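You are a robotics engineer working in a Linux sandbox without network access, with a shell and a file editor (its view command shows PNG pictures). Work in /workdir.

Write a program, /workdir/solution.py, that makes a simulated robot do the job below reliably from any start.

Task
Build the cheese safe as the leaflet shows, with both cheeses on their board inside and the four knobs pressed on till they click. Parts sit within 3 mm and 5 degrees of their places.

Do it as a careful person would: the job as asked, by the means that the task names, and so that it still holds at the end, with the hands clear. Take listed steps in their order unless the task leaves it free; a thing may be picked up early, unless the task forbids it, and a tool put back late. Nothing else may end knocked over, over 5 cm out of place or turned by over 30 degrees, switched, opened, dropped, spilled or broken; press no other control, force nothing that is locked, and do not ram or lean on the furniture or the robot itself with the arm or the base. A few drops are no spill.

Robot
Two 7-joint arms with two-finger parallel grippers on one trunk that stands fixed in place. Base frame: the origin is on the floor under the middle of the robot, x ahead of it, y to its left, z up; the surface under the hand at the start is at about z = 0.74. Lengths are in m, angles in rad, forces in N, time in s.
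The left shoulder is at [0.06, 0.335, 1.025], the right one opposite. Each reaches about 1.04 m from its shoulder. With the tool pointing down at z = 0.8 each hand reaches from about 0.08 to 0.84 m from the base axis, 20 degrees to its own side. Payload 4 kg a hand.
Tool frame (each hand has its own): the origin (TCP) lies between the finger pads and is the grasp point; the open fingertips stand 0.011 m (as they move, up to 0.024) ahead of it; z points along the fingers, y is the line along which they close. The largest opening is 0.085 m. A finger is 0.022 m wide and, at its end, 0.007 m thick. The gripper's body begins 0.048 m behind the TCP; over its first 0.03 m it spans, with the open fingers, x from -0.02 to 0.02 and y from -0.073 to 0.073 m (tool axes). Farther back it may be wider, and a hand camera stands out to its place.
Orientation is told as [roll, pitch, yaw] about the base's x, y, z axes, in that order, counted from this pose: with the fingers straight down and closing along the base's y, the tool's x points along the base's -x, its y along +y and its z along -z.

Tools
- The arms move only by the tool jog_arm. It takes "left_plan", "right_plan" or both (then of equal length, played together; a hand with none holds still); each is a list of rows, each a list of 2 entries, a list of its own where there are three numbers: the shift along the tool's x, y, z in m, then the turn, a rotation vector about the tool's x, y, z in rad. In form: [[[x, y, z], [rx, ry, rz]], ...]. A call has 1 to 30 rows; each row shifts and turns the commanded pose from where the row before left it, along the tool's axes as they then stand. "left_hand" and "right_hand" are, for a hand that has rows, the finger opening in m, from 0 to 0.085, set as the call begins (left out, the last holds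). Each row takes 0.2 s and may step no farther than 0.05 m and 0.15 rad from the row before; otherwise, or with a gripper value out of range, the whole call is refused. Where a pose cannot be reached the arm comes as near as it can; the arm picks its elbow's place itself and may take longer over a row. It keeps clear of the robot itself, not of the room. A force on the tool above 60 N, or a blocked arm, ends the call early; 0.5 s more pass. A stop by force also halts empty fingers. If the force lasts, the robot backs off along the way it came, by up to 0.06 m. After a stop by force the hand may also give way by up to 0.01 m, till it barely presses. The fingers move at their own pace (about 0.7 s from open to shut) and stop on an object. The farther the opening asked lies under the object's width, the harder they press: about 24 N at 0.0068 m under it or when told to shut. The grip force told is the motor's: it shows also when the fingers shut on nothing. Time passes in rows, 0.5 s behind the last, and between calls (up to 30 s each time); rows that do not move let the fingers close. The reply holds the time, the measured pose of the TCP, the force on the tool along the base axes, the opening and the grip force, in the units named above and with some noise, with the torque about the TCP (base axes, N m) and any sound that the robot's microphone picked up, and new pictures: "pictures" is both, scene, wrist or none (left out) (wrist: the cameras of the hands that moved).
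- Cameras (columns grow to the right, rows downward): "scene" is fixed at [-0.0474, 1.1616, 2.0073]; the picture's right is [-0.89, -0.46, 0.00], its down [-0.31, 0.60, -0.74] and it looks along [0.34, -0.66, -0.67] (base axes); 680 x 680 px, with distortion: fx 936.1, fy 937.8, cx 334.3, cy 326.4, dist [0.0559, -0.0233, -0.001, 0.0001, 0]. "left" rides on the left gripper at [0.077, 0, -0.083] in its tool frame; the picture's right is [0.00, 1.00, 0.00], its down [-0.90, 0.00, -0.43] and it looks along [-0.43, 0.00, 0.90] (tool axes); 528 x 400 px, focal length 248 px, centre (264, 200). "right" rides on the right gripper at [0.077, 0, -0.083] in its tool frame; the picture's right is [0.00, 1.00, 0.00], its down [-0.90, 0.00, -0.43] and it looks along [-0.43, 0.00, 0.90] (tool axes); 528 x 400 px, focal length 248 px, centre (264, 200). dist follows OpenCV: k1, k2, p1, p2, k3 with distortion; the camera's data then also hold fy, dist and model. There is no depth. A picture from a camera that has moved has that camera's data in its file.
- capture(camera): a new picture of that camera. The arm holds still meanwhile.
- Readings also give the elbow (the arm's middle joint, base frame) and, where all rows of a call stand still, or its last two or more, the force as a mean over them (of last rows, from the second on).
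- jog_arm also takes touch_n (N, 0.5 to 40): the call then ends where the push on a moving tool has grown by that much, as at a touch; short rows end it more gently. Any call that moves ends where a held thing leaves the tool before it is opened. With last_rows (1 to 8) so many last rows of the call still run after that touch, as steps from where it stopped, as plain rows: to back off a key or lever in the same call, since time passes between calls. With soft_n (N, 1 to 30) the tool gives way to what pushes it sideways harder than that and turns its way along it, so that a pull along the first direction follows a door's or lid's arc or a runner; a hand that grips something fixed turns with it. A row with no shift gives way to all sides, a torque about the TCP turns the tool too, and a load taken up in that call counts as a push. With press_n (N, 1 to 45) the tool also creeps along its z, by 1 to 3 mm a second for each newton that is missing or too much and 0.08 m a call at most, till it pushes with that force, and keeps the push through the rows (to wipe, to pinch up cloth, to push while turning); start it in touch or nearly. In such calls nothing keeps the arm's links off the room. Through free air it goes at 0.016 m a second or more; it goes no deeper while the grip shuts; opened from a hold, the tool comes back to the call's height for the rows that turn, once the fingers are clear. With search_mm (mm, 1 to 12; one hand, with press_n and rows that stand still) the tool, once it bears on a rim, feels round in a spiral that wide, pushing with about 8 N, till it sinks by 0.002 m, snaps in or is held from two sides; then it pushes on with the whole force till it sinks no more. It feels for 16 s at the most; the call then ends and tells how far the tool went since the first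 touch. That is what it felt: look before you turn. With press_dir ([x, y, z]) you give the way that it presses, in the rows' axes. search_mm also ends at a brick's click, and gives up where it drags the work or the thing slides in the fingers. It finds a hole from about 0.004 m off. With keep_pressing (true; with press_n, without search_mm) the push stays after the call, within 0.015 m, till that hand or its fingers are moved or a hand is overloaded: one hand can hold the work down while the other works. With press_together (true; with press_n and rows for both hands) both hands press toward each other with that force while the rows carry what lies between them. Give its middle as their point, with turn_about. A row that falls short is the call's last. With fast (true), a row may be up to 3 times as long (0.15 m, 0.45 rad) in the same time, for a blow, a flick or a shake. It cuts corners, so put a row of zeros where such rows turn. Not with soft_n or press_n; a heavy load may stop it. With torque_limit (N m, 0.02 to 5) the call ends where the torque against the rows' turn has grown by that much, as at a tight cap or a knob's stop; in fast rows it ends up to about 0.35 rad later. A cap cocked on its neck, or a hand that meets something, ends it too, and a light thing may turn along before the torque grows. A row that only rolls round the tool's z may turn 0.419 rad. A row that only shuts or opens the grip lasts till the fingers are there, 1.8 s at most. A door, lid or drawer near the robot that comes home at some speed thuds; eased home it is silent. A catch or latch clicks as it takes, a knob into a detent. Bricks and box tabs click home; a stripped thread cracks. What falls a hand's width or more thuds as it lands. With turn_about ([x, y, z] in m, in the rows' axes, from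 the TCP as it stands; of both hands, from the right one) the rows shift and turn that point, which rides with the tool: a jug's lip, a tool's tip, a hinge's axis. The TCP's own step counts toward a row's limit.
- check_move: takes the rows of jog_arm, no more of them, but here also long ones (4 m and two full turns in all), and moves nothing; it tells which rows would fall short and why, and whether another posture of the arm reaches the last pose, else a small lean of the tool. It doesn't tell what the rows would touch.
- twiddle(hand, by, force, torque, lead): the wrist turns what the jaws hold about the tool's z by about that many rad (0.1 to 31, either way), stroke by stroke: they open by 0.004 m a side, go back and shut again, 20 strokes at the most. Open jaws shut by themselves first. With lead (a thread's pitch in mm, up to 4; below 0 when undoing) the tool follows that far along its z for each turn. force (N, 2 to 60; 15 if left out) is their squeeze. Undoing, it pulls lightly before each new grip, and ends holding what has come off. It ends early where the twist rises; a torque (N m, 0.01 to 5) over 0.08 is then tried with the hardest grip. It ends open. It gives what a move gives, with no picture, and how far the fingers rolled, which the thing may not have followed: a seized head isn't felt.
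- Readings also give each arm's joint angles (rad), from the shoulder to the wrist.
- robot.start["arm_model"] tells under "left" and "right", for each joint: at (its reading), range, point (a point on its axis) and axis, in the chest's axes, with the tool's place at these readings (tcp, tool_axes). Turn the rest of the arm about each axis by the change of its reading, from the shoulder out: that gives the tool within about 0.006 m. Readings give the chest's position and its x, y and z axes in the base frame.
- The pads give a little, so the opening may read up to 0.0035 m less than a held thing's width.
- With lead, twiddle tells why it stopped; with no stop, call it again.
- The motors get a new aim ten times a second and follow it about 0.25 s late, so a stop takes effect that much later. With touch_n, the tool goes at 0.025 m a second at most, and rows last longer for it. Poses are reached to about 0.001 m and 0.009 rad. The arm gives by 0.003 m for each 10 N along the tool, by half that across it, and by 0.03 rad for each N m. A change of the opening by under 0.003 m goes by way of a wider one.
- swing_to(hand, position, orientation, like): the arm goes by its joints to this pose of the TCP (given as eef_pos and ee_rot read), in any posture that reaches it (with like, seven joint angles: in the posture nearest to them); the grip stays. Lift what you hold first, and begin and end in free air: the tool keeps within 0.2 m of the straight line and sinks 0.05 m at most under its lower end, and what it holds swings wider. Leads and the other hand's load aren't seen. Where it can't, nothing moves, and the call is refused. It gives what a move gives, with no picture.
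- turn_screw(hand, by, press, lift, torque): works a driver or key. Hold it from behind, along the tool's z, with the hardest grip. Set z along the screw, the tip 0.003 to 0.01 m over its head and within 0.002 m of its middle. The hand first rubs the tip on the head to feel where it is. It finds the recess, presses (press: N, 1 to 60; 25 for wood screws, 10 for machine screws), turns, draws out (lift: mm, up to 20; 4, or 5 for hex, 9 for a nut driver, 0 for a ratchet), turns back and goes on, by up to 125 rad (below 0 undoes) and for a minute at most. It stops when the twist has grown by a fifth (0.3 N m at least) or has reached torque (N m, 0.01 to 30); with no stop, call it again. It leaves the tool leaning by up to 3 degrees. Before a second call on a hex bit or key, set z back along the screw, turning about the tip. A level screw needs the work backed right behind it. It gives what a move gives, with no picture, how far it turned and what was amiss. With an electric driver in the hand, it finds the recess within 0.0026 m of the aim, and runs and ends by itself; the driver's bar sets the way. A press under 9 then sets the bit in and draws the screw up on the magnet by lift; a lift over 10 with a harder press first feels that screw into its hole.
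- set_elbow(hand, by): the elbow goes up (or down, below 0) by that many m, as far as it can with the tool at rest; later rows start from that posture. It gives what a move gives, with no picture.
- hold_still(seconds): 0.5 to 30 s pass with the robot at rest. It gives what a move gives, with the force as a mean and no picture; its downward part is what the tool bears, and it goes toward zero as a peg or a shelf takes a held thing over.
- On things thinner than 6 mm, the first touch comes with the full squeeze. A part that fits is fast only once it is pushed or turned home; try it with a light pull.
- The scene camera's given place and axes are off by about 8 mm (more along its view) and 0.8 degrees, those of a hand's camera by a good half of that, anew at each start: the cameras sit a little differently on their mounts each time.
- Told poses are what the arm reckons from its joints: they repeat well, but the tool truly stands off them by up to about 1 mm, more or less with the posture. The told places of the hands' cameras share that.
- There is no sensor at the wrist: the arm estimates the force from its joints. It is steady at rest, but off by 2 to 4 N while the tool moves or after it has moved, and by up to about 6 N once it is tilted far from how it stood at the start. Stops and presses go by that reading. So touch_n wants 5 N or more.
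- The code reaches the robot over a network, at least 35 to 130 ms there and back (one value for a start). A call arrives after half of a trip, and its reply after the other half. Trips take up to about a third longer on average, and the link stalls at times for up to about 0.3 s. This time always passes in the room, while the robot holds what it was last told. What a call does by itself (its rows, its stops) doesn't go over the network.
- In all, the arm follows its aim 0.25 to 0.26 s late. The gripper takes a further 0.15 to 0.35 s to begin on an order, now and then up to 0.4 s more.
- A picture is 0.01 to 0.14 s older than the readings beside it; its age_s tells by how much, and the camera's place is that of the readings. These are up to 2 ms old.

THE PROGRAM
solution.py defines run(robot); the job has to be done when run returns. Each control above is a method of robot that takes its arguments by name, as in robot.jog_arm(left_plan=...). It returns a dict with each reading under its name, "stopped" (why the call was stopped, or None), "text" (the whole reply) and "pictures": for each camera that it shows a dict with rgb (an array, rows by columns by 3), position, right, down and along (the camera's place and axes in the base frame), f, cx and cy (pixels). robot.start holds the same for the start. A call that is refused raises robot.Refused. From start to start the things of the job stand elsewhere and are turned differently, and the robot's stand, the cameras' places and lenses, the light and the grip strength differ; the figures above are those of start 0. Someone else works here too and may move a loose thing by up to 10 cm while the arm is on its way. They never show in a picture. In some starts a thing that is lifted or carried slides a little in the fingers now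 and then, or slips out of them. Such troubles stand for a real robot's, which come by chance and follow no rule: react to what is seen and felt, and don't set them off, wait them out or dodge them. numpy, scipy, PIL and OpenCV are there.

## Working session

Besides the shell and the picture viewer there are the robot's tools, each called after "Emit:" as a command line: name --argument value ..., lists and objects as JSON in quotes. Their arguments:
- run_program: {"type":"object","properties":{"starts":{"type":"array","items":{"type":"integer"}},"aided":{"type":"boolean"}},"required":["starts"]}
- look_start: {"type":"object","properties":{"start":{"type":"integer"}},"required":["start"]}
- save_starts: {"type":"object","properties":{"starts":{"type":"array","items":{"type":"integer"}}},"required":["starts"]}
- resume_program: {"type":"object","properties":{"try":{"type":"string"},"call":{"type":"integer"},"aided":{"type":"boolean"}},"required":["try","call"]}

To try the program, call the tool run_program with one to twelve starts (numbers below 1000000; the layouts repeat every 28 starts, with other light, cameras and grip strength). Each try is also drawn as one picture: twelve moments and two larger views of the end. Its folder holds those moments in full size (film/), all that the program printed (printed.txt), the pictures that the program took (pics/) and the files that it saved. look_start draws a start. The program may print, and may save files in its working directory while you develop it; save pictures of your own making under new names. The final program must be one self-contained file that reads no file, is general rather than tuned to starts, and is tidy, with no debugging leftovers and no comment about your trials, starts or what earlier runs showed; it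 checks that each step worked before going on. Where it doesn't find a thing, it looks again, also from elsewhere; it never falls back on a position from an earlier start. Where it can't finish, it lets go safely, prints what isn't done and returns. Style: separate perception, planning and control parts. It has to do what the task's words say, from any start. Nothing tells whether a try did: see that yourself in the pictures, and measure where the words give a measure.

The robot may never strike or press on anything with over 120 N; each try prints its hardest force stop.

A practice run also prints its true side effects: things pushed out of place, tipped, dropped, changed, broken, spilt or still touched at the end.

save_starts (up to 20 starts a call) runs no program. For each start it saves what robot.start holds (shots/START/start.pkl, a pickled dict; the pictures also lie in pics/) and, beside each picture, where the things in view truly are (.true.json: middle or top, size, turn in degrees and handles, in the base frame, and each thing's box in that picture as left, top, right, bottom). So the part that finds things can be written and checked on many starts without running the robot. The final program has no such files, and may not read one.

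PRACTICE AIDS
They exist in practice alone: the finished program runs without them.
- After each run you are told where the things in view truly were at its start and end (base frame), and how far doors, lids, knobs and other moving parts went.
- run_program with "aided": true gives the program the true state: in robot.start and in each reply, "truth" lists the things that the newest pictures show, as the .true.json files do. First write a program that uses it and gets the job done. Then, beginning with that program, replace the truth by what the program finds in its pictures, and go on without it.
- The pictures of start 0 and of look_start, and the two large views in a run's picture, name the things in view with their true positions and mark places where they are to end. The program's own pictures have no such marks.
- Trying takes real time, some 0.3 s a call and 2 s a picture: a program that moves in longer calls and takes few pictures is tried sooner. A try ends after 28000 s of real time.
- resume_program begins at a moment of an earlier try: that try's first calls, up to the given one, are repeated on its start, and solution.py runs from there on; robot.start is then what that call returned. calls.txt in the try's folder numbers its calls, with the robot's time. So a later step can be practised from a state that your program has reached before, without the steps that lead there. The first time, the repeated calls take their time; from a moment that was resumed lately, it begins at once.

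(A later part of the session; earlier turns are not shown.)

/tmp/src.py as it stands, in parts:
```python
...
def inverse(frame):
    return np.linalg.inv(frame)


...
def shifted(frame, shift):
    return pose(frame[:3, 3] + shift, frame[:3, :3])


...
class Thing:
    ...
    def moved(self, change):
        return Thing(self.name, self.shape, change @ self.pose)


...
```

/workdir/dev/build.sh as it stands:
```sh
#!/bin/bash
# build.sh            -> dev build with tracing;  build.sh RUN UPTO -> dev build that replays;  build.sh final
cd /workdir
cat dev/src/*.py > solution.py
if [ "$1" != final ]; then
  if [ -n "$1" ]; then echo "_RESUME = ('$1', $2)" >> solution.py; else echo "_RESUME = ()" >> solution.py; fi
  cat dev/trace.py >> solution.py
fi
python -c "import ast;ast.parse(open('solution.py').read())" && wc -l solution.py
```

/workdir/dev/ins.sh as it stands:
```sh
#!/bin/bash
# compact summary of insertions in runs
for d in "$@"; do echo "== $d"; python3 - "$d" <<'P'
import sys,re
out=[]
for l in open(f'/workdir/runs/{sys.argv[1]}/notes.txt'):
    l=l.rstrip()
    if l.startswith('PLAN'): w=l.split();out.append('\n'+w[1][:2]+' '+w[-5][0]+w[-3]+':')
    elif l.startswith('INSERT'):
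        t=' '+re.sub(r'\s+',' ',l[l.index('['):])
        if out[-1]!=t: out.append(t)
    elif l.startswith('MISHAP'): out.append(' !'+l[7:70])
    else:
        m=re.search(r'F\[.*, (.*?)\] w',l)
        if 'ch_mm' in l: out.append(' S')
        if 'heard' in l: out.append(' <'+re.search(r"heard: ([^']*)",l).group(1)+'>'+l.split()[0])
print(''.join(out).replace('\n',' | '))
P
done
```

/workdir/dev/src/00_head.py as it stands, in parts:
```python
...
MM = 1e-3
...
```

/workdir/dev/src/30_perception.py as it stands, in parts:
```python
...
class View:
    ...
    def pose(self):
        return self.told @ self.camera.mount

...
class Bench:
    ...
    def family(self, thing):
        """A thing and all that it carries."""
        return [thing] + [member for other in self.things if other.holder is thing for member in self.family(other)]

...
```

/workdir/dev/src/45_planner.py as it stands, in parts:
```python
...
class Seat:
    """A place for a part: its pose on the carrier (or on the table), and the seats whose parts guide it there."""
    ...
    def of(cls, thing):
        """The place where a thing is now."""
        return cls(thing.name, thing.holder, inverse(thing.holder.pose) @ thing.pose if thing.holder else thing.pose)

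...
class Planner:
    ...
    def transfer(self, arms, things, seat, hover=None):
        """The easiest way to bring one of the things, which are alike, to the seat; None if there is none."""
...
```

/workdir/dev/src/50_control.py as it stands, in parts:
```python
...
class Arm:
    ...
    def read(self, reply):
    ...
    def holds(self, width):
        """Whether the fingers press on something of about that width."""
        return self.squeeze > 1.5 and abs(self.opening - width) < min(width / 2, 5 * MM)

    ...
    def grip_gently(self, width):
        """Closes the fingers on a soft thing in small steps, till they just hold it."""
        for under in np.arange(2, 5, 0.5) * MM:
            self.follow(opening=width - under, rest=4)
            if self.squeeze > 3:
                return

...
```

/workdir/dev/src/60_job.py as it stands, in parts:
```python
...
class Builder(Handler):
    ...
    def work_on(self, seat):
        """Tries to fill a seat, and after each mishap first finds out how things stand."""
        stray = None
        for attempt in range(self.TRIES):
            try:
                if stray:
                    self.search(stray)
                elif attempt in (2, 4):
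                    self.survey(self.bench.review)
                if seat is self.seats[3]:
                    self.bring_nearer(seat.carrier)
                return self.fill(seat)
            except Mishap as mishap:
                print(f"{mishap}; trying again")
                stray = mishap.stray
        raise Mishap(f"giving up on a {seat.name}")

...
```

Emit:
run_program --starts '[57,75,80]'

```text
start 57: the program ran to its end; ended at 197 s after 58 calls; force stops 0; side effects: none; picture: runs/016_start57/film.png
truly, at the start (base frame, m): cheese safe base middle [0.692, -0.174, 0.757], turned 10.0 degrees; corner post middle [0.575, 0.221, 0.811], turned -90.0 degrees; corner post middle [0.575, 0.171, 0.811], turned -90.0 degrees; corner post middle [0.575, 0.121, 0.811], turned -90.0 degrees; corner post middle [0.574, 0.071, 0.811], turned -90.0 degrees; short gauze panel middle [0.694, -0.398, 0.792], turned -98.0 degrees; short gauze panel middle [0.734, -0.404, 0.792], turned -98.0 degrees; long gauze panel middle [0.774, -0.41, 0.792], turned -98.0 degrees; long gauze panel middle [0.813, -0.415, 0.792], turned -98.0 degrees; cheese board middle [0.509, -0.167, 0.758], turned 95.0 degrees; small goat cheese middle [0.722, -0.646, 0.755], turned 20.0 degrees; small goat cheese middle [0.505, -0.384, 0.755], turned -161.0 degrees; cheese safe roof middle [0.698, 0.089, 0.761], turned -89.0 degrees; wooden knob middle [0.578, -0.049, 0.753], turned 71.0 degrees; wooden knob middle [0.813, 0.046, 0.753], turned -4.0 degrees; wooden knob middle [0.497, 0.102, 0.753], turned 6.0 degrees
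truly, at the end (base frame, m): cheese safe base middle [0.692, -0.174, 0.757], turned 10.0 degrees; corner post middle [0.575, 0.221, 0.811], turned -90.0 degrees; corner post middle [0.575, 0.171, 0.811], turned -90.0 degrees; corner post middle [0.575, 0.121, 0.811], turned -90.0 degrees; corner post middle [0.574, 0.071, 0.811], turned -90.0 degrees; short gauze panel middle [0.694, -0.398, 0.792], turned -98.0 degrees; short gauze panel middle [0.734, -0.404, 0.792], turned -98.0 degrees; long gauze panel middle [0.774, -0.41, 0.792], turned -98.0 degrees; long gauze panel middle [0.813, -0.415, 0.792], turned -98.0 degrees; cheese board middle [0.693, -0.175, 0.787], turned 10.0 degrees; small goat cheese middle [0.659, -0.18, 0.793], turned 60.0 degrees; small goat cheese middle [0.725, -0.169, 0.793], turned -152.0 degrees; cheese safe roof middle [0.698, 0.089, 0.761], turned -89.0 degrees; wooden knob middle [0.578, -0.049, 0.753], turned 71.0 degrees; wooden knob middle [0.813, 0.046, 0.753], turned -4.0 degrees; wooden knob middle [0.497, 0.102, 0.753], turned 6.0 degrees
58 Traceback (most recent call last):
  File "solution.py", line 1669, in run
    try: _run(t)
         ~~~~^^^
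  File "solution.py", line 1599, in run
    builder.build()
    ~~~~~~~~~~~~~^^
  File "solution.py", line 1593, in build
    self.work_on(seat)
    ~~~~~~~~~~~~^^^^^^
  File "solution.py", line 1575, in work_on
    self.bring_nearer(seat.carrier)
    ~~~~~~~~~~~~~~~~~^^^^^^^^^^^^^^
  File "solution.py", line 1585, in bring_nearer
    self.slide(base, shift)
    ~~~~~~~~~~^^^^^^^^^^^^^
  File "solution.py", line 1485, in slide
    plans = [self.planner.transfer(self.arms, [part], Seat(part.name, carrier.moved(pose(shift)), Seat.of(part).offset), 0)
             ~~~~~~~~~~~~~~~~~~~~~^^^^^^^^^^^^^^^^^^^^^^^^^^^^^^^^^^^^^^^^^^^^^^^^^^^^^^^^^^^^^^^^^^^^^^^^^^^^^^^^^^^^^^^^^
  File "solution.py", line 1068, in transfer
    option.cost += crowding(option, goal @ option.likeness, hover, seat.carrier)
                   ~~~~~~~~^^^^^^^^^^^^^^^^^^^^^^^^^^^^^^^^^^^^^^^^^^^^^^^^^^^^^
  File "solution.py", line 1058, in crowding
    close = np.vstack([apply(place, option.thing.shape.skin), *([skins[holder]] if holder else [])])
                                                                 ~~~~~^^^^^^^^
KeyError: Thing(name='base', shape=<<run_path>.Shape object at 0x7f81c55f4830>, pose=array([[ 0.9859066 , -0.1672821 , -0.00220858,  0.62391807],
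       [ 0.16728472,  0.98590805,  0.00106272, -0.19215586],
       [ 0.00199968, -0.0014172 ,  0.999997  ,  0.74036509],
       [ 0.        ,  0.        ,  0.        ,  1.        ]]), holder=None)

58 calls 58 real 156 cpu 21

start 75: the program ran to its end; ended at 175 s after 44 calls; force stops 0; side effects: none; picture: runs/016_start75/film.png
truly, at the start (base frame, m): cheese safe base middle [0.561, -0.161, 0.757], turned -78.0 degrees; corner post middle [0.506, 0.17, 0.811], turned -84.0 degrees; corner post middle [0.511, 0.121, 0.811], turned -84.0 degrees; corner post middle [0.517, 0.071, 0.811], turned -84.0 degrees; corner post middle [0.522, 0.021, 0.811], turned -84.0 degrees; short gauze panel middle [0.705, -0.371, 0.792], turned -90.0 degrees; short gauze panel middle [0.745, -0.371, 0.792], turned -90.0 degrees; long gauze panel middle [0.785, -0.371, 0.792], turned -90.0 degrees; long gauze panel middle [0.825, -0.37, 0.792], turned -90.0 degrees; cheese board middle [0.727, -0.556, 0.758], turned 71.0 degrees; small goat cheese middle [0.893, -0.439, 0.755], turned -25.0 degrees; small goat cheese middle [0.603, -0.551, 0.755], turned -111.0 degrees; cheese safe roof middle [0.74, 0.11, 0.761], turned 112.0 degrees; wooden knob middle [0.64, 0.374, 0.753], turned -168.0 degrees; wooden knob middle [0.758, 0.321, 0.753], turned -28.0 degrees; wooden knob middle [0.588, 0.296, 0.753], turned 173.0 degrees
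truly, at the end (base frame, m): cheese safe base middle [0.561, -0.161, 0.757], turned -78.0 degrees; corner post middle [0.506, 0.17, 0.811], turned -84.0 degrees; corner post middle [0.511, 0.121, 0.811], turned -84.0 degrees; corner post middle [0.517, 0.071, 0.811], turned -84.0 degrees; corner post middle [0.522, 0.021, 0.811], turned -84.0 degrees; short gauze panel middle [0.705, -0.371, 0.792], turned -90.0 degrees; short gauze panel middle [0.745, -0.371, 0.792], turned -90.0 degrees; long gauze panel middle [0.785, -0.371, 0.792], turned -90.0 degrees; long gauze panel middle [0.825, -0.37, 0.792], turned -90.0 degrees; cheese board middle [0.561, -0.161, 0.787], turned 102.0 degrees; small goat cheese middle [0.893, -0.439, 0.755], turned -25.0 degrees; small goat cheese middle [0.568, -0.195, 0.793], turned -10.0 degrees; cheese safe roof middle [0.74, 0.11, 0.761], turned 112.0 degrees; wooden knob middle [0.64, 0.374, 0.753], turned -168.0 degrees; wooden knob middle [0.758, 0.321, 0.753], turned -28.0 degrees; wooden knob middle [0.588, 0.296, 0.753], turned 173.0 degrees
44 Traceback (most recent call last):
  File "solution.py", line 1669, in run
    try: _run(t)
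         ~~~~^^^
  File "solution.py", line 1599, in run
    builder.build()
    ~~~~~~~~~~~~~^^
  File "solution.py", line 1593, in build
    self.work_on(seat)
    ~~~~~~~~~~~~^^^^^^
  File "solution.py", line 1576, in work_on
    return self.fill(seat)
           ~~~~~~~~~^^^^^^
  File "solution.py", line 1540, in fill
    plan = self.choose(seat)
  File "solution.py", line 1525, in choose
    self.make_way(seat, parts)
    ~~~~~~~~~~~~~^^^^^^^^^^^^^
  File "solution.py", line 1518, in make_way
    self.slide(*clearing)
    ~~~~~~~~~~^^^^^^^^^^^
  File "solution.py", line 1485, in slide
    plans = [self.planner.transfer(self.arms, [part], Seat(part.name, carrier.moved(pose(shift)), Seat.of(part).offset), 0)
             ~~~~~~~~~~~~~~~~~~~~~^^^^^^^^^^^^^^^^^^^^^^^^^^^^^^^^^^^^^^^^^^^^^^^^^^^^^^^^^^^^^^^^^^^^^^^^^^^^^^^^^^^^^^^^^
  File "solution.py", line 1068, in transfer
    option.cost += crowding(option, goal @ option.likeness, hover, seat.carrier)
                   ~~~~~~~~^^^^^^^^^^^^^^^^^^^^^^^^^^^^^^^^^^^^^^^^^^^^^^^^^^^^^
  File "solution.py", line 1058, in crowding
    close = np.vstack([apply(place, option.thing.shape.skin), *([skins[holder]] if holder else [])])
                                                                 ~~~~~^^^^^^^^
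KeyError: Thing(name='panel rack', shape=<<run_path>.Shape object at 0x7fbea943d650>, pose=array([[ 0.00726862,  0.99996253, -0.00470224,  0.7256827 ],
       [-0.99997099,  0.00727924,  0.00224521, -0.37057991],
       [ 0.00227935,  0.00468579,  0.99998642,  0.74094526],
       [ 0.        ,  0.        ,  0.        ,  1.        ]]), holder=None)

44 calls 44 real 144 cpu 28

start 80: the program ran to its end; ended at 202 s after 57 calls; force stops 0; side effects: none; picture: runs/016_start80/film.png
truly, at the start (base frame, m): cheese safe base middle [0.748, -0.147, 0.757], turned -170.0 degrees; corner post middle [0.558, 0.106, 0.811], turned -108.0 degrees; corner post middle [0.543, 0.058, 0.811], turned -108.0 degrees; corner post middle [0.528, 0.011, 0.811], turned -108.0 degrees; corner post middle [0.513, -0.037, 0.811], turned -108.0 degrees; short gauze panel middle [0.628, -0.361, 0.792], turned -115.0 degrees; short gauze panel middle [0.665, -0.378, 0.792], turned -115.0 degrees; long gauze panel middle [0.701, -0.395, 0.792], turned -115.0 degrees; long gauze panel middle [0.737, -0.413, 0.792], turned -115.0 degrees; cheese board middle [0.551, -0.164, 0.758], turned -70.0 degrees; small goat cheese middle [0.529, -0.424, 0.755], turned -52.0 degrees; small goat cheese middle [0.729, -0.595, 0.755], turned 171.0 degrees; cheese safe roof middle [0.736, 0.121, 0.761], turned 97.0 degrees; wooden knob middle [0.927, 0.076, 0.753], turned -50.0 degrees; wooden knob middle [0.789, 0.297, 0.753], turned -97.0 degrees; wooden knob middle [0.748, 0.305, 0.753], turned 89.0 degrees
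truly, at the end (base frame, m): cheese safe base middle [0.748, -0.147, 0.757], turned -170.0 degrees; corner post middle [0.558, 0.106, 0.811], turned -108.0 degrees; corner post middle [0.543, 0.058, 0.811], turned -108.0 degrees; corner post middle [0.528, 0.011, 0.811], turned -108.0 degrees; corner post middle [0.513, -0.037, 0.811], turned -108.0 degrees; short gauze panel middle [0.628, -0.361, 0.792], turned -115.0 degrees; short gauze panel middle [0.665, -0.378, 0.792], turned -115.0 degrees; long gauze panel middle [0.701, -0.395, 0.792], turned -115.0 degrees; long gauze panel middle [0.737, -0.413, 0.792], turned -115.0 degrees; cheese board middle [0.748, -0.148, 0.787], turned 10.0 degrees; small goat cheese middle [0.781, -0.142, 0.793], turned -26.0 degrees; small goat cheese middle [0.714, -0.154, 0.793], turned -148.0 degrees; cheese safe roof middle [0.736, 0.121, 0.761], turned 97.0 degrees; wooden knob middle [0.927, 0.076, 0.753], turned -50.0 degrees; wooden knob middle [0.789, 0.297, 0.753], turned -97.0 degrees; wooden knob middle [0.748, 0.305, 0.753], turned 89.0 degrees
57 Traceback (most recent call last):
  File "solution.py", line 1669, in run
    try: _run(t)
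         ~~~~^^^
  File "solution.py", line 1599, in run
    builder.build()
    ~~~~~~~~~~~~~^^
  File "solution.py", line 1593, in build
    self.work_on(seat)
    ~~~~~~~~~~~~^^^^^^
  File "solution.py", line 1575, in work_on
    self.bring_nearer(seat.carrier)
    ~~~~~~~~~~~~~~~~~^^^^^^^^^^^^^^
  File "solution.py", line 1585, in bring_nearer
    self.slide(base, shift)
    ~~~~~~~~~~^^^^^^^^^^^^^
  File "solution.py", line 1485, in slide
    plans = [self.planner.transfer(self.arms, [part], Seat(part.name, carrier.moved(pose(shift)), Seat.of(part).offset), 0)
             ~~~~~~~~~~~~~~~~~~~~~^^^^^^^^^^^^^^^^^^^^^^^^^^^^^^^^^^^^^^^^^^^^^^^^^^^^^^^^^^^^^^^^^^^^^^^^^^^^^^^^^^^^^^^^^
  File "solution.py", line 1068, in transfer
    option.cost += crowding(option, goal @ option.likeness, hover, seat.carrier)
                   ~~~~~~~~^^^^^^^^^^^^^^^^^^^^^^^^^^^^^^^^^^^^^^^^^^^^^^^^^^^^^
  File "solution.py", line 1058, in crowding
    close = np.vstack([apply(place, option.thing.shape.skin), *([skins[holder]] if holder else [])])
                                                                 ~~~~~^^^^^^^^
KeyError: Thing(name='base', shape=<<run_path>.Shape object at 0x7fe40e5f0830>, pose=array([[ 9.84103721e-01, -1.77590550e-01, -1.20932335e-03,
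         6.22579851e-01],
       [ 1.77589604e-01,  9.84104268e-01, -8.50010532e-04,
        -1.81277019e-01],
       [ 1.34105411e-03,  6.21735273e-04,  9.99998908e-01,
         7.40059251e-01],
       [ 0.00000000e+00,  0.00000000e+00,  0.00000000e+00,
         1.00000000e+00]]), holder=None)

57 calls 57 real 162 cpu 22
```

```bash
cd /workdir/dev/src; python - <<'E'
def sub(f,a,b,n=1):
    s=open(f).read(); assert s.count(a)>=1,(f,a); open(f,'w').write(s.replace(a,b) if n==0 else s.replace(a,b,n))
sub('60_job.py','''        plans = [self.planner.transfer(self.arms, [part], Seat(part.name, carrier.moved(pose(shift)), Seat.of(part).offset), 0)
                 for part in self.bench.family(carrier)[1:] if part.name != "cheese"]
''','''        back = inverse(carrier.pose)
        plans = [self.planner.transfer(self.arms, [part], Seat(part.name, carrier, back @ shifted(part.pose, shift)), 0)
                 for part in self.bench.family(carrier)[1:] if part.name not in ("cheese", "knob")]
''')
sub('60_job.py','self.seats[3]','self.seats[1]')
E
cd /workdir; dev/build.sh; dev/ins.sh 016_start57 016_start75 016_start80; sed -n '19,60p' runs/016_start57/notes.txt | cut -c1-200
```

```text
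1675 solution.py
== 016_start57
 | bo r0: [ 0.4 -0.9 0.6] | ch r0: [-0.1 0.4 1.2] | ch r5: [0.1 0.3 0.9] !Traceback (most recent call last):
== 016_start75
 | bo r0: [-0.3 0. 0.5] | ch r0: [-0.8 0. 1.1] !Traceback (most recent call last):
== 016_start80
 | bo r5: [ 0.4 -0.5 0.9] | ch r10: [0.4 0.1 1.3] | ch r5: [ 0.1 -0.2 1.8] !Traceback (most recent call last):
PLAN board right pitch 0 cost 0.02
19 jog r t107 r9 p[0.5081, -0.1667, 1.02] F[1.2, 0.2, 0.8] w0.0683 g0.0 q3 0.14 _hand=0.068  
20 jog r t116 r6 p[0.5074, -0.1666, 0.8218] F[0.8, 0.0, 1.2] w0.068 g0.1 q3 0.14 uch_n=12 wrist  
     fit board+0 0.80/88 d[-1.4 -0.9  0. ] r[0. 0. 2.]
21 jog r t117 r1 p[0.5091, -0.1677, 0.8024] F[1.1, 0.3, 0.6] w0.0683 g0.1 q3 0.14   
22 jog r t118 r2 p[0.509, -0.1685, 0.7771] F[1.2, -0.3, 1.2] w0.068 g0.1 q3 0.12 uch_n=10 wrist  
     fit board+0 0.80/88 d[ 0.6 -0.   0.9] r[0. 3. 1.]
23 jog r t120 r2 p[0.5094, -0.167, 0.7783] F[1.1, -0.2, 1.4] w0.0683 g0.1 q3 0.12   
24 jog r t122 r6 p[0.5093, -0.1671, 0.7782] F[1.2, -0.3, 1.0] w0.044 g24.5 q3 0.12 _hand=0  
25 jog r t123 r6 p[0.5092, -0.1667, 0.803] F[1.4, -1.0, 0.2] w0.044 g24.4 q3 0.13   
26 jog r t127 r14 p[0.6918, -0.174, 0.8251] F[0.7, -0.6, -0.2] w0.044 g24.5 q3 0.49   
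27 jog r t128 r2 p[0.6917, -0.1739, 0.8249] F[0.6, -1.3, -0.3] w0.044 g24.5 q3 0.49 uch_n=12 wrist  
     fit board+0 0.80/68 d[-0.5 -0.1 -0.4] r[ 0.  1. -1.]
     fit board+0 0.76/68 d[-0.4 -0.  -1.5] r[ -2. -29.  -4.]
     fit base+0 0.86/87 d[-0.2 -0.3  0.9] r[-0. -0. -1.]
28 jog r t129 r4 p[0.6925, -0.1741, 0.8145] F[1.2, -0.2, 0.3] w0.044 g24.9 q3 0.48 wrist  
     fit board+0 0.86/68 d[-0.1  0.4 -0.3] r[-1. -1. -0.]
     fit board+0 0.73/68 d[ 1.4  0.3 -4.9] r[  -2. -113.   -2.]
     fit base+0 0.87/85 d[ 0.1 -0.1  1.1] r[-0. -0. -0.]
29 jog r t131 r3 p[0.6929, -0.1746, 0.8072] F[0.8, -0.2, 1.7] w0.044 g25.0 q3 0.50 uch_n=7 stopped in row 3 (right hand): TOUCH 
INSERT board off [ 0.4 -0.9  0.6]
30 jog r t133 r5 p[0.6929, -0.1746, 0.8072] F[0.7, -0.3, 1.8] w0.068 g0.1 q3 0.50 _hand=0.068  
31 jog r t134 r4 p[0.6928, -0.1743, 0.8632] F[0.9, -0.3, 0.2] w0.068 g0.1 q3 0.51 wrist  
     fit base+1 0.81/193 d[0.1 0.  0.9] r[ 3. -0.  2.]
     fit board+0 0.85/88 d[ 0.1 -0.2 -0.1] r[ 1. -0.  3.]
PLAN cheese right pitch 0 cost 0.00
32 jog r t136 r7 p[0.693, -0.1743, 0.9892] F[1.2, 0.5, 0.0] w0.068 g0.0 q3 0.50   
33 swi r t140 r0 p[0.5041, -0.3838, 0.9899] F[1.4, -0.9, 0.5] w0.068 g0.1 q3 0.00   
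34 jog r t141 r1 p[0.5042, -0.3837, 0.9897] F[1.4, -0.5, 0.3] w0.0664 g0.2 q3 0.00 _hand=0.0665  
35 jog r t149 r6 p[0.5038, -0.3841, 0.8144] F[0.1, 0.7, 1.0] w0.0664 g0.0 q3 0.00 uch_n=12 wrist  
     fit cheese+0 0.76/60 d[1.2 0.2 0.4] r[-0. -0.  0.]
36 jog r t149 r1 p[0.5048, -0.3837, 0.7965] F[1.6, -0.2, 1.4] w0.0664 g0.1 q3 0.00   
37 jog r t151 r2 p[0.5052, -0.3838, 0.7685] F[0.5, -0.2, 1.5] w0.0664 g0.1 q3 0.00 uch_n=10 wrist  
     fit cheese+0 0.82/78 d[-0.   0.1  0.1] r[-0. -0.  0.]
38 jog r t153 r4 p[0.5051, -0.3838, 0.7685] F[0.5, -0.5, 1.6] w0.0443 g2.7 q3 0.00 _hand=0.0425  
39 jog r t155 r4 p[0.5051, -0.3838, 0.7686] F[0.7, -0.5, 1.6] w0.0443 g6.3 q3 0.00 _hand=0.042  
40 jog r t156 r6 p[0.505, -0.3836, 0.7939] F[2.0, -0.4, -0.1] w0.0443 g6.3 q3 0.00   
41 jog r t160 r14 p[0.7257, -0.1688, 0.8409] F[1.3, -0.8, -1.8] w0.0443 g6.6 q3 -0.01   
42 jog r t161 r2 p[0.7253, -0.1687, 0.8212] F[1.4, -0.3, 0.2] w0.0443 g6.1 q3 -0.01 uch_n=12 wrist  
     fit cheese+0 0.73/62 d[0.5 0.1 0.2] r[ 0. -1.  0.]
     fit cheese+0 0.77/63 d[0.6 0.1 0.1] r[  1. -24.   0.]
     fit base+1 0.78/178 d[-0.1  0.   1. ] r[ 3.  1. -1.]
```

```bash
cd /workdir/dev/src; python - <<'E'
def sub(f,a,b,n=1):
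    s=open(f).read(); assert s.count(a)>=1,(f,a); open(f,'w').write(s.replace(a,b) if n==0 else s.replace(a,b,n))
sub('50_control.py','np.arange(2, 5, 0.5) * MM','np.arange(1.5, 4.5, 0.3) * MM')
sub('50_control.py','self.squeeze > 3:','self.squeeze > 2.5:')
sub('50_control.py','self.squeeze > 1.5 and','self.squeeze > 1 and')
E
cd /workdir; dev/build.sh
```

```text
1675 solution.py
```

Emit:
run_program --starts '[57,75,80,64,71,74]'

```text
start 57: the program ran to its end; ended at 716 s after 277 calls; force stops 0; side effects: none; picture: runs/017_start57/film.png
truly, at the start (base frame, m): cheese safe base middle [0.692, -0.174, 0.757], turned 10.0 degrees; corner post middle [0.575, 0.221, 0.811], turned -90.0 degrees; corner post middle [0.575, 0.171, 0.811], turned -90.0 degrees; corner post middle [0.575, 0.121, 0.811], turned -90.0 degrees; corner post middle [0.574, 0.071, 0.811], turned -90.0 degrees; short gauze panel middle [0.694, -0.398, 0.792], turned -98.0 degrees; short gauze panel middle [0.734, -0.404, 0.792], turned -98.0 degrees; long gauze panel middle [0.774, -0.41, 0.792], turned -98.0 degrees; long gauze panel middle [0.813, -0.415, 0.792], turned -98.0 degrees; cheese board middle [0.509, -0.167, 0.758], turned 95.0 degrees; small goat cheese middle [0.722, -0.646, 0.755], turned 20.0 degrees; small goat cheese middle [0.505, -0.384, 0.755], turned -161.0 degrees; cheese safe roof middle [0.698, 0.089, 0.761], turned -89.0 degrees; wooden knob middle [0.578, -0.049, 0.753], turned 71.0 degrees; wooden knob middle [0.813, 0.046, 0.753], turned -4.0 degrees; wooden knob middle [0.497, 0.102, 0.753], turned 6.0 degrees
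truly, at the end (base frame, m): cheese safe base middle [0.617, -0.178, 0.757], turned 8.0 degrees; corner post middle [0.53, -0.134, 0.816], turned -82.0 degrees; corner post middle [0.546, -0.245, 0.816], turned 8.0 degrees; short gauze panel middle [0.538, -0.189, 0.813], turned -82.0 degrees; long gauze panel middle [0.607, -0.336, 0.743], turned 39.0 degrees; cheese board middle [0.616, -0.177, 0.787], turned 8.0 degrees; cheese safe roof middle [0.617, -0.178, 0.88], turned -172.0 degrees; wooden knob middle [0.546, -0.245, 0.882], turned -40.0 degrees; wooden knob middle [0.53, -0.134, 0.882], turned -57.0 degrees; wooden knob middle [0.705, -0.222, 0.882], turned -31.0 degrees; wooden knob middle [0.689, -0.111, 0.882], turned -132.0 degrees
172 the long panel doesn't go in; trying again
191 the right arm was stopped on its way; trying again
277 the cheese safe is built
277 calls 277 real 609 cpu 42

start 75: the program ran to its end; ended at 398 s after 94 calls; force stops 0; side effects: none; picture: runs/017_start75/film.png
truly, at the start (base frame, m): cheese safe base middle [0.561, -0.161, 0.757], turned -78.0 degrees; corner post middle [0.506, 0.17, 0.811], turned -84.0 degrees; corner post middle [0.511, 0.121, 0.811], turned -84.0 degrees; corner post middle [0.517, 0.071, 0.811], turned -84.0 degrees; corner post middle [0.522, 0.021, 0.811], turned -84.0 degrees; short gauze panel middle [0.705, -0.371, 0.792], turned -90.0 degrees; short gauze panel middle [0.745, -0.371, 0.792], turned -90.0 degrees; long gauze panel middle [0.785, -0.371, 0.792], turned -90.0 degrees; long gauze panel middle [0.825, -0.37, 0.792], turned -90.0 degrees; cheese board middle [0.727, -0.556, 0.758], turned 71.0 degrees; small goat cheese middle [0.893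, -0.439, 0.755], turned -25.0 degrees; small goat cheese middle [0.603, -0.551, 0.755], turned -111.0 degrees; cheese safe roof middle [0.74, 0.11, 0.761], turned 112.0 degrees; wooden knob middle [0.64, 0.374, 0.753], turned -168.0 degrees; wooden knob middle [0.758, 0.321, 0.753], turned -28.0 degrees; wooden knob middle [0.588, 0.296, 0.753], turned 173.0 degrees
truly, at the end (base frame, m): cheese safe base middle [0.561, -0.161, 0.757], turned -78.0 degrees; corner post middle [0.506, 0.17, 0.811], turned -84.0 degrees; corner post middle [0.511, 0.121, 0.811], turned -84.0 degrees; corner post middle [0.517, 0.071, 0.811], turned -84.0 degrees; corner post middle [0.522, 0.021, 0.811], turned -84.0 degrees; short gauze panel middle [0.67, -0.371, 0.792], turned -90.0 degrees; short gauze panel middle [0.712, -0.371, 0.792], turned -90.0 degrees; long gauze panel middle [0.752, -0.371, 0.792], turned -90.0 degrees; long gauze panel middle [0.792, -0.371, 0.792], turned -90.0 degrees; cheese board middle [0.562, -0.161, 0.787], turned 102.0 degrees; small goat cheese middle [0.893, -0.439, 0.755], turned -25.0 degrees; small goat cheese middle [0.568, -0.194, 0.793], turned -10.0 degrees; cheese safe roof middle [0.74, 0.11, 0.761], turned 112.0 degrees; wooden knob middle [0.64, 0.374, 0.753], turned -168.0 degrees; wooden knob middle [0.758, 0.321, 0.753], turned -28.0 degrees; wooden knob middle [0.588, 0.296, 0.753], turned 173.0 degrees
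56 no cheese can be brought to its place; trying again
56 no cheese can be brought to its place; trying again
75 no cheese can be brought to its place; trying again
75 no cheese can be brought to its place; trying again
93 no cheese can be brought to its place; trying again
93 no cheese can be brought to its place; trying again
93 giving up on a cheese
94 not in place: cheese, post, post, post, post, short panel, short panel, long panel, long panel, roof, knob, knob, knob, knob
94 calls 94 real 291 cpu 44

start 80: the program ran to its end; ended at 1013 s after 394 calls; force stops 0; side effects: none; picture: runs/017_start80/film.png
truly, at the start (base frame, m): cheese safe base middle [0.748, -0.147, 0.757], turned -170.0 degrees; corner post middle [0.558, 0.106, 0.811], turned -108.0 degrees; corner post middle [0.543, 0.058, 0.811], turned -108.0 degrees; corner post middle [0.528, 0.011, 0.811], turned -108.0 degrees; corner post middle [0.513, -0.037, 0.811], turned -108.0 degrees; short gauze panel middle [0.628, -0.361, 0.792], turned -115.0 degrees; short gauze panel middle [0.665, -0.378, 0.792], turned -115.0 degrees; long gauze panel middle [0.701, -0.395, 0.792], turned -115.0 degrees; long gauze panel middle [0.737, -0.413, 0.792], turned -115.0 degrees; cheese board middle [0.551, -0.164, 0.758], turned -70.0 degrees; small goat cheese middle [0.529, -0.424, 0.755], turned -52.0 degrees; small goat cheese middle [0.729, -0.595, 0.755], turned 171.0 degrees; cheese safe roof middle [0.736, 0.121, 0.761], turned 97.0 degrees; wooden knob middle [0.927, 0.076, 0.753], turned -50.0 degrees; wooden knob middle [0.789, 0.297, 0.753], turned -97.0 degrees; wooden knob middle [0.748, 0.305, 0.753], turned 89.0 degrees
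truly, at the end (base frame, m): cheese safe base middle [0.626, -0.18, 0.757], turned -170.0 degrees; corner post middle [0.714, -0.221, 0.816], turned 100.0 degrees; corner post middle [0.694, -0.11, 0.816], turned -170.0 degrees; corner post middle [0.537, -0.139, 0.816], turned -80.0 degrees; corner post middle [0.556, -0.249, 0.816], turned 10.0 degrees; short gauze panel middle [0.547, -0.195, 0.813], turned -79.0 degrees; long gauze panel middle [0.636, -0.235, 0.813], turned -170.0 degrees; cheese board middle [0.624, -0.182, 0.787], turned 10.0 degrees; cheese safe roof middle [0.626, -0.18, 0.88], turned 10.0 degrees; wooden knob middle [0.927, 0.076, 0.753], turned -50.0 degrees; wooden knob middle [0.789, 0.297, 0.753], turned -97.0 degrees; wooden knob middle [0.748, 0.305, 0.753], turned 89.0 degrees; wooden knob middle [0.598, 0.38, 0.753], turned 60.0 degrees
204 the base isn't where it was; trying again
209 the base isn't where it was; trying again
221 the base isn't where it was; trying again
236 the base isn't where it was; trying again
241 the base isn't where it was; trying again
255 the base isn't where it was; trying again
271 the base isn't where it was; trying again
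276 the base isn't where it was; trying again
290 the base isn't where it was; trying again
306 the base isn't where it was; trying again
311 the base isn't where it was; trying again
325 the base isn't where it was; trying again
340 the base isn't where it was; trying again
345 the base isn't where it was; trying again
359 the base isn't where it was; trying again
373 the base isn't where it was; trying again
378 the base isn't where it was; trying again
392 the base isn't where it was; trying again
392 giving up on a knob
394 not in place: knob, knob, knob, knob
394 calls 394 real 758 cpu 47

start 64: the program ran to its end; ended at 637 s after 242 calls; force stops 0; side effects: none; picture: runs/017_start64/film.png
truly, at the start (base frame, m): cheese safe base middle [0.673, -0.156, 0.757], turned -91.0 degrees; corner post middle [0.525, 0.181, 0.811], turned -105.0 degrees; corner post middle [0.513, 0.133, 0.811], turned -105.0 degrees; corner post middle [0.5, 0.085, 0.811], turned -105.0 degrees; corner post middle [0.487, 0.036, 0.811], turned -105.0 degrees; short gauze panel middle [0.604, -0.41, 0.792], turned -82.0 degrees; short gauze panel middle [0.644, -0.405, 0.792], turned -82.0 degrees; long gauze panel middle [0.683, -0.399, 0.792], turned -82.0 degrees; long gauze panel middle [0.723, -0.394, 0.792], turned -82.0 degrees; cheese board middle [0.495, -0.381, 0.758], turned -49.0 degrees; small goat cheese middle [0.503, -0.559, 0.755], turned -130.0 degrees; small goat cheese middle [0.76, -0.574, 0.755], turned -43.0 degrees; cheese safe roof middle [0.699, 0.084, 0.761], turned 86.0 degrees; wooden knob middle [0.618, 0.243, 0.753], turned -179.0 degrees; wooden knob middle [0.815, 0.19, 0.753], turned -3.0 degrees; wooden knob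 middle [0.744, 0.318, 0.753], turned 67.0 degrees
truly, at the end (base frame, m): cheese safe base middle [0.673, -0.156, 0.757], turned -91.0 degrees; corner post middle [0.729, -0.236, 0.816], turned 90.0 degrees; corner post middle [0.618, -0.075, 0.816], turned -91.0 degrees; corner post middle [0.617, -0.235, 0.817], turned -1.0 degrees; short gauze panel middle [0.673, -0.236, 0.813], turned 0.0 degrees; long gauze panel middle [0.618, -0.155, 0.813], turned 90.0 degrees; cheese safe roof middle [0.674, -0.155, 0.88], turned 89.0 degrees; wooden knob middle [0.73, -0.076, 0.882], turned 135.0 degrees; wooden knob middle [0.618, -0.075, 0.882], turned -35.0 degrees; wooden knob middle [0.729, -0.236, 0.882], turned 21.0 degrees; wooden knob middle [0.617, -0.235, 0.882], turned 135.0 degrees
242 the cheese safe is built
242 calls 242 real 513 cpu 34

start 71: the program ran to its end; ended at 914 s after 287 calls; force stops 0; side effects: none; picture: runs/017_start71/film.png
truly, at the start (base frame, m): cheese safe base middle [0.54, -0.134, 0.757], turned 179.0 degrees; corner post middle [0.539, 0.235, 0.811], turned -104.0 degrees; corner post middle [0.528, 0.187, 0.811], turned -104.0 degrees; corner post middle [0.516, 0.138, 0.811], turned -104.0 degrees; corner post middle [0.504, 0.09, 0.811], turned -104.0 degrees; short gauze panel middle [0.704, -0.302, 0.792], turned -88.0 degrees; short gauze panel middle [0.744, -0.301, 0.792], turned -88.0 degrees; long gauze panel middle [0.784, -0.299, 0.792], turned -88.0 degrees; long gauze panel middle [0.824, -0.298, 0.792], turned -88.0 degrees; cheese board middle [0.764, -0.109, 0.758], turned 93.0 degrees; small goat cheese middle [0.565, -0.519, 0.755], turned -94.0 degrees; small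 goat cheese middle [0.564, -0.33, 0.755], turned -118.0 degrees; cheese safe roof middle [0.691, 0.111, 0.761], turned -107.0 degrees; wooden knob middle [0.865, 0.219, 0.753], turned 35.0 degrees; wooden knob middle [0.573, 0.36, 0.753], turned 81.0 degrees; wooden knob middle [0.562, 0.405, 0.753], turned 151.0 degrees
truly, at the end (base frame, m): cheese safe base middle [0.54, -0.134, 0.757], turned 179.0 degrees; corner post middle [0.459, -0.188, 0.816], turned -1.0 degrees; corner post middle [0.462, -0.077, 0.816], turned -91.0 degrees; corner post middle [0.621, -0.079, 0.816], turned 178.0 degrees; corner post middle [0.619, -0.192, 0.816], turned 89.0 degrees; short gauze panel middle [0.643, -0.212, 0.783], turned -106.0 degrees; short gauze panel middle [0.62, -0.136, 0.813], turned -91.0 degrees; long gauze panel middle [0.784, -0.299, 0.792], turned -88.0 degrees; long gauze panel middle [0.824, -0.298, 0.792], turned -88.0 degrees; cheese board middle [0.541, -0.134, 0.787], turned 179.0 degrees; small goat cheese middle [0.507, -0.133, 0.793], turned 7.0 degrees; small goat cheese middle [0.574, -0.134, 0.793], turned -119.0 degrees; cheese safe roof middle [0.691, 0.111, 0.761], turned -107.0 degrees; wooden knob middle [0.865, 0.219, 0.753], turned 35.0 degrees; wooden knob middle [0.573, 0.36, 0.753], turned 81.0 degrees; wooden knob middle [0.562, 0.405, 0.753], turned 151.0 degrees
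55 the cheese fell out of the fingers; trying again
67 the cheese fell out of the fingers; trying again
157 the short panel fell out of the fingers; trying again
203 not found: short panel; trying again
239 not found: short panel; trying again
255 the short panel isn't where it was; trying again
259 the short panel isn't where it was; trying again
265 the short panel isn't where it was; trying again
269 the short panel isn't where it was; trying again
275 the short panel isn't where it was; trying again
285 the fingers missed the short panel; trying again
285 giving up on a short panel
287 not in place: short panel, long panel, long panel, roof, knob, knob, knob, knob
287 calls 287 real 691 cpu 50

start 74: the program ran to its end; ended at 994 s after 335 calls; force stops 0; side effects: none; picture: runs/017_start74/film.png
truly, at the start (base frame, m): cheese safe base middle [0.677, -0.068, 0.757], turned -88.0 degrees; corner post middle [0.52, 0.288, 0.811], turned -79.0 degrees; corner post middle [0.529, 0.239, 0.811], turned -79.0 degrees; corner post middle [0.539, 0.19, 0.811], turned -79.0 degrees; corner post middle [0.548, 0.141, 0.811], turned -79.0 degrees; short gauze panel middle [0.625, -0.283, 0.792], turned -95.0 degrees; short gauze panel middle [0.665, -0.286, 0.792], turned -95.0 degrees; long gauze panel middle [0.705, -0.289, 0.792], turned -95.0 degrees; long gauze panel middle [0.745, -0.293, 0.792], turned -95.0 degrees; cheese board middle [0.498, -0.229, 0.758], turned -33.0 degrees; small goat cheese middle [0.623, -0.456, 0.755], turned 47.0 degrees; small goat cheese middle [0.834, -0.409, 0.755], turned 145.0 degrees; cheese safe roof middle [0.756, 0.148, 0.761], turned 174.0 degrees; wooden knob middle [0.578, 0.463,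 0.753], turned 2.0 degrees; wooden knob middle [0.612, 0.324, 0.753], turned 10.0 degrees; wooden knob middle [0.705, 0.266, 0.753], turned 32.0 degrees
truly, at the end (base frame, m): cheese safe base middle [0.796, -0.222, 0.757], turned -90.0 degrees; corner post middle [0.853, -0.142, 0.816], turned 180.0 degrees; corner post middle [0.74, -0.142, 0.816], turned -90.0 degrees; corner post middle [0.742, -0.366, 0.78], turned -4.0 degrees; corner post middle [0.861, -0.372, 0.777], turned -90.0 degrees; short gauze panel middle [0.799, -0.364, 0.779], turned 174.0 degrees; short gauze panel middle [0.796, -0.142, 0.813], turned 0.0 degrees; long gauze panel middle [0.852, -0.222, 0.813], turned -90.0 degrees; long gauze panel middle [0.77, -0.275, 0.805], turned -76.0 degrees; cheese board middle [0.795, -0.224, 0.787], turned -90.0 degrees; small goat cheese middle [0.795, -0.281, 0.793], turned 136.0 degrees; small goat cheese middle [0.797, -0.196, 0.793], turned -117.0 degrees; cheese safe roof middle [0.756, 0.148, 0.761], turned 174.0 degrees; wooden knob middle [0.578, 0.463, 0.753], turned 2.0 degrees; wooden knob middle [0.612, 0.324, 0.753], turned 10.0 degrees; wooden knob middle [0.705, 0.266, 0.753], turned 32.0 degrees
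177 the long panel doesn't go in; trying again
186 the long panel doesn't go in; trying again
202 the long panel doesn't go in; trying again
211 the long panel doesn't go in; trying again
223 the long panel had to be set down; trying again
262 the long panel doesn't go in; trying again
270 the long panel doesn't go in; trying again
287 the long panel doesn't go in; trying again
296 the long panel doesn't go in; trying again
308 the long panel had to be set down; trying again
314 the long panel isn't where it was; trying again
320 the long panel isn't where it was; trying again
326 the long panel has been moved; trying again
333 the fingers missed the long panel; trying again
333 giving up on a long panel
335 not in place: long panel, roof, knob, knob, knob, knob
335 calls 335 real 870 cpu 37
```

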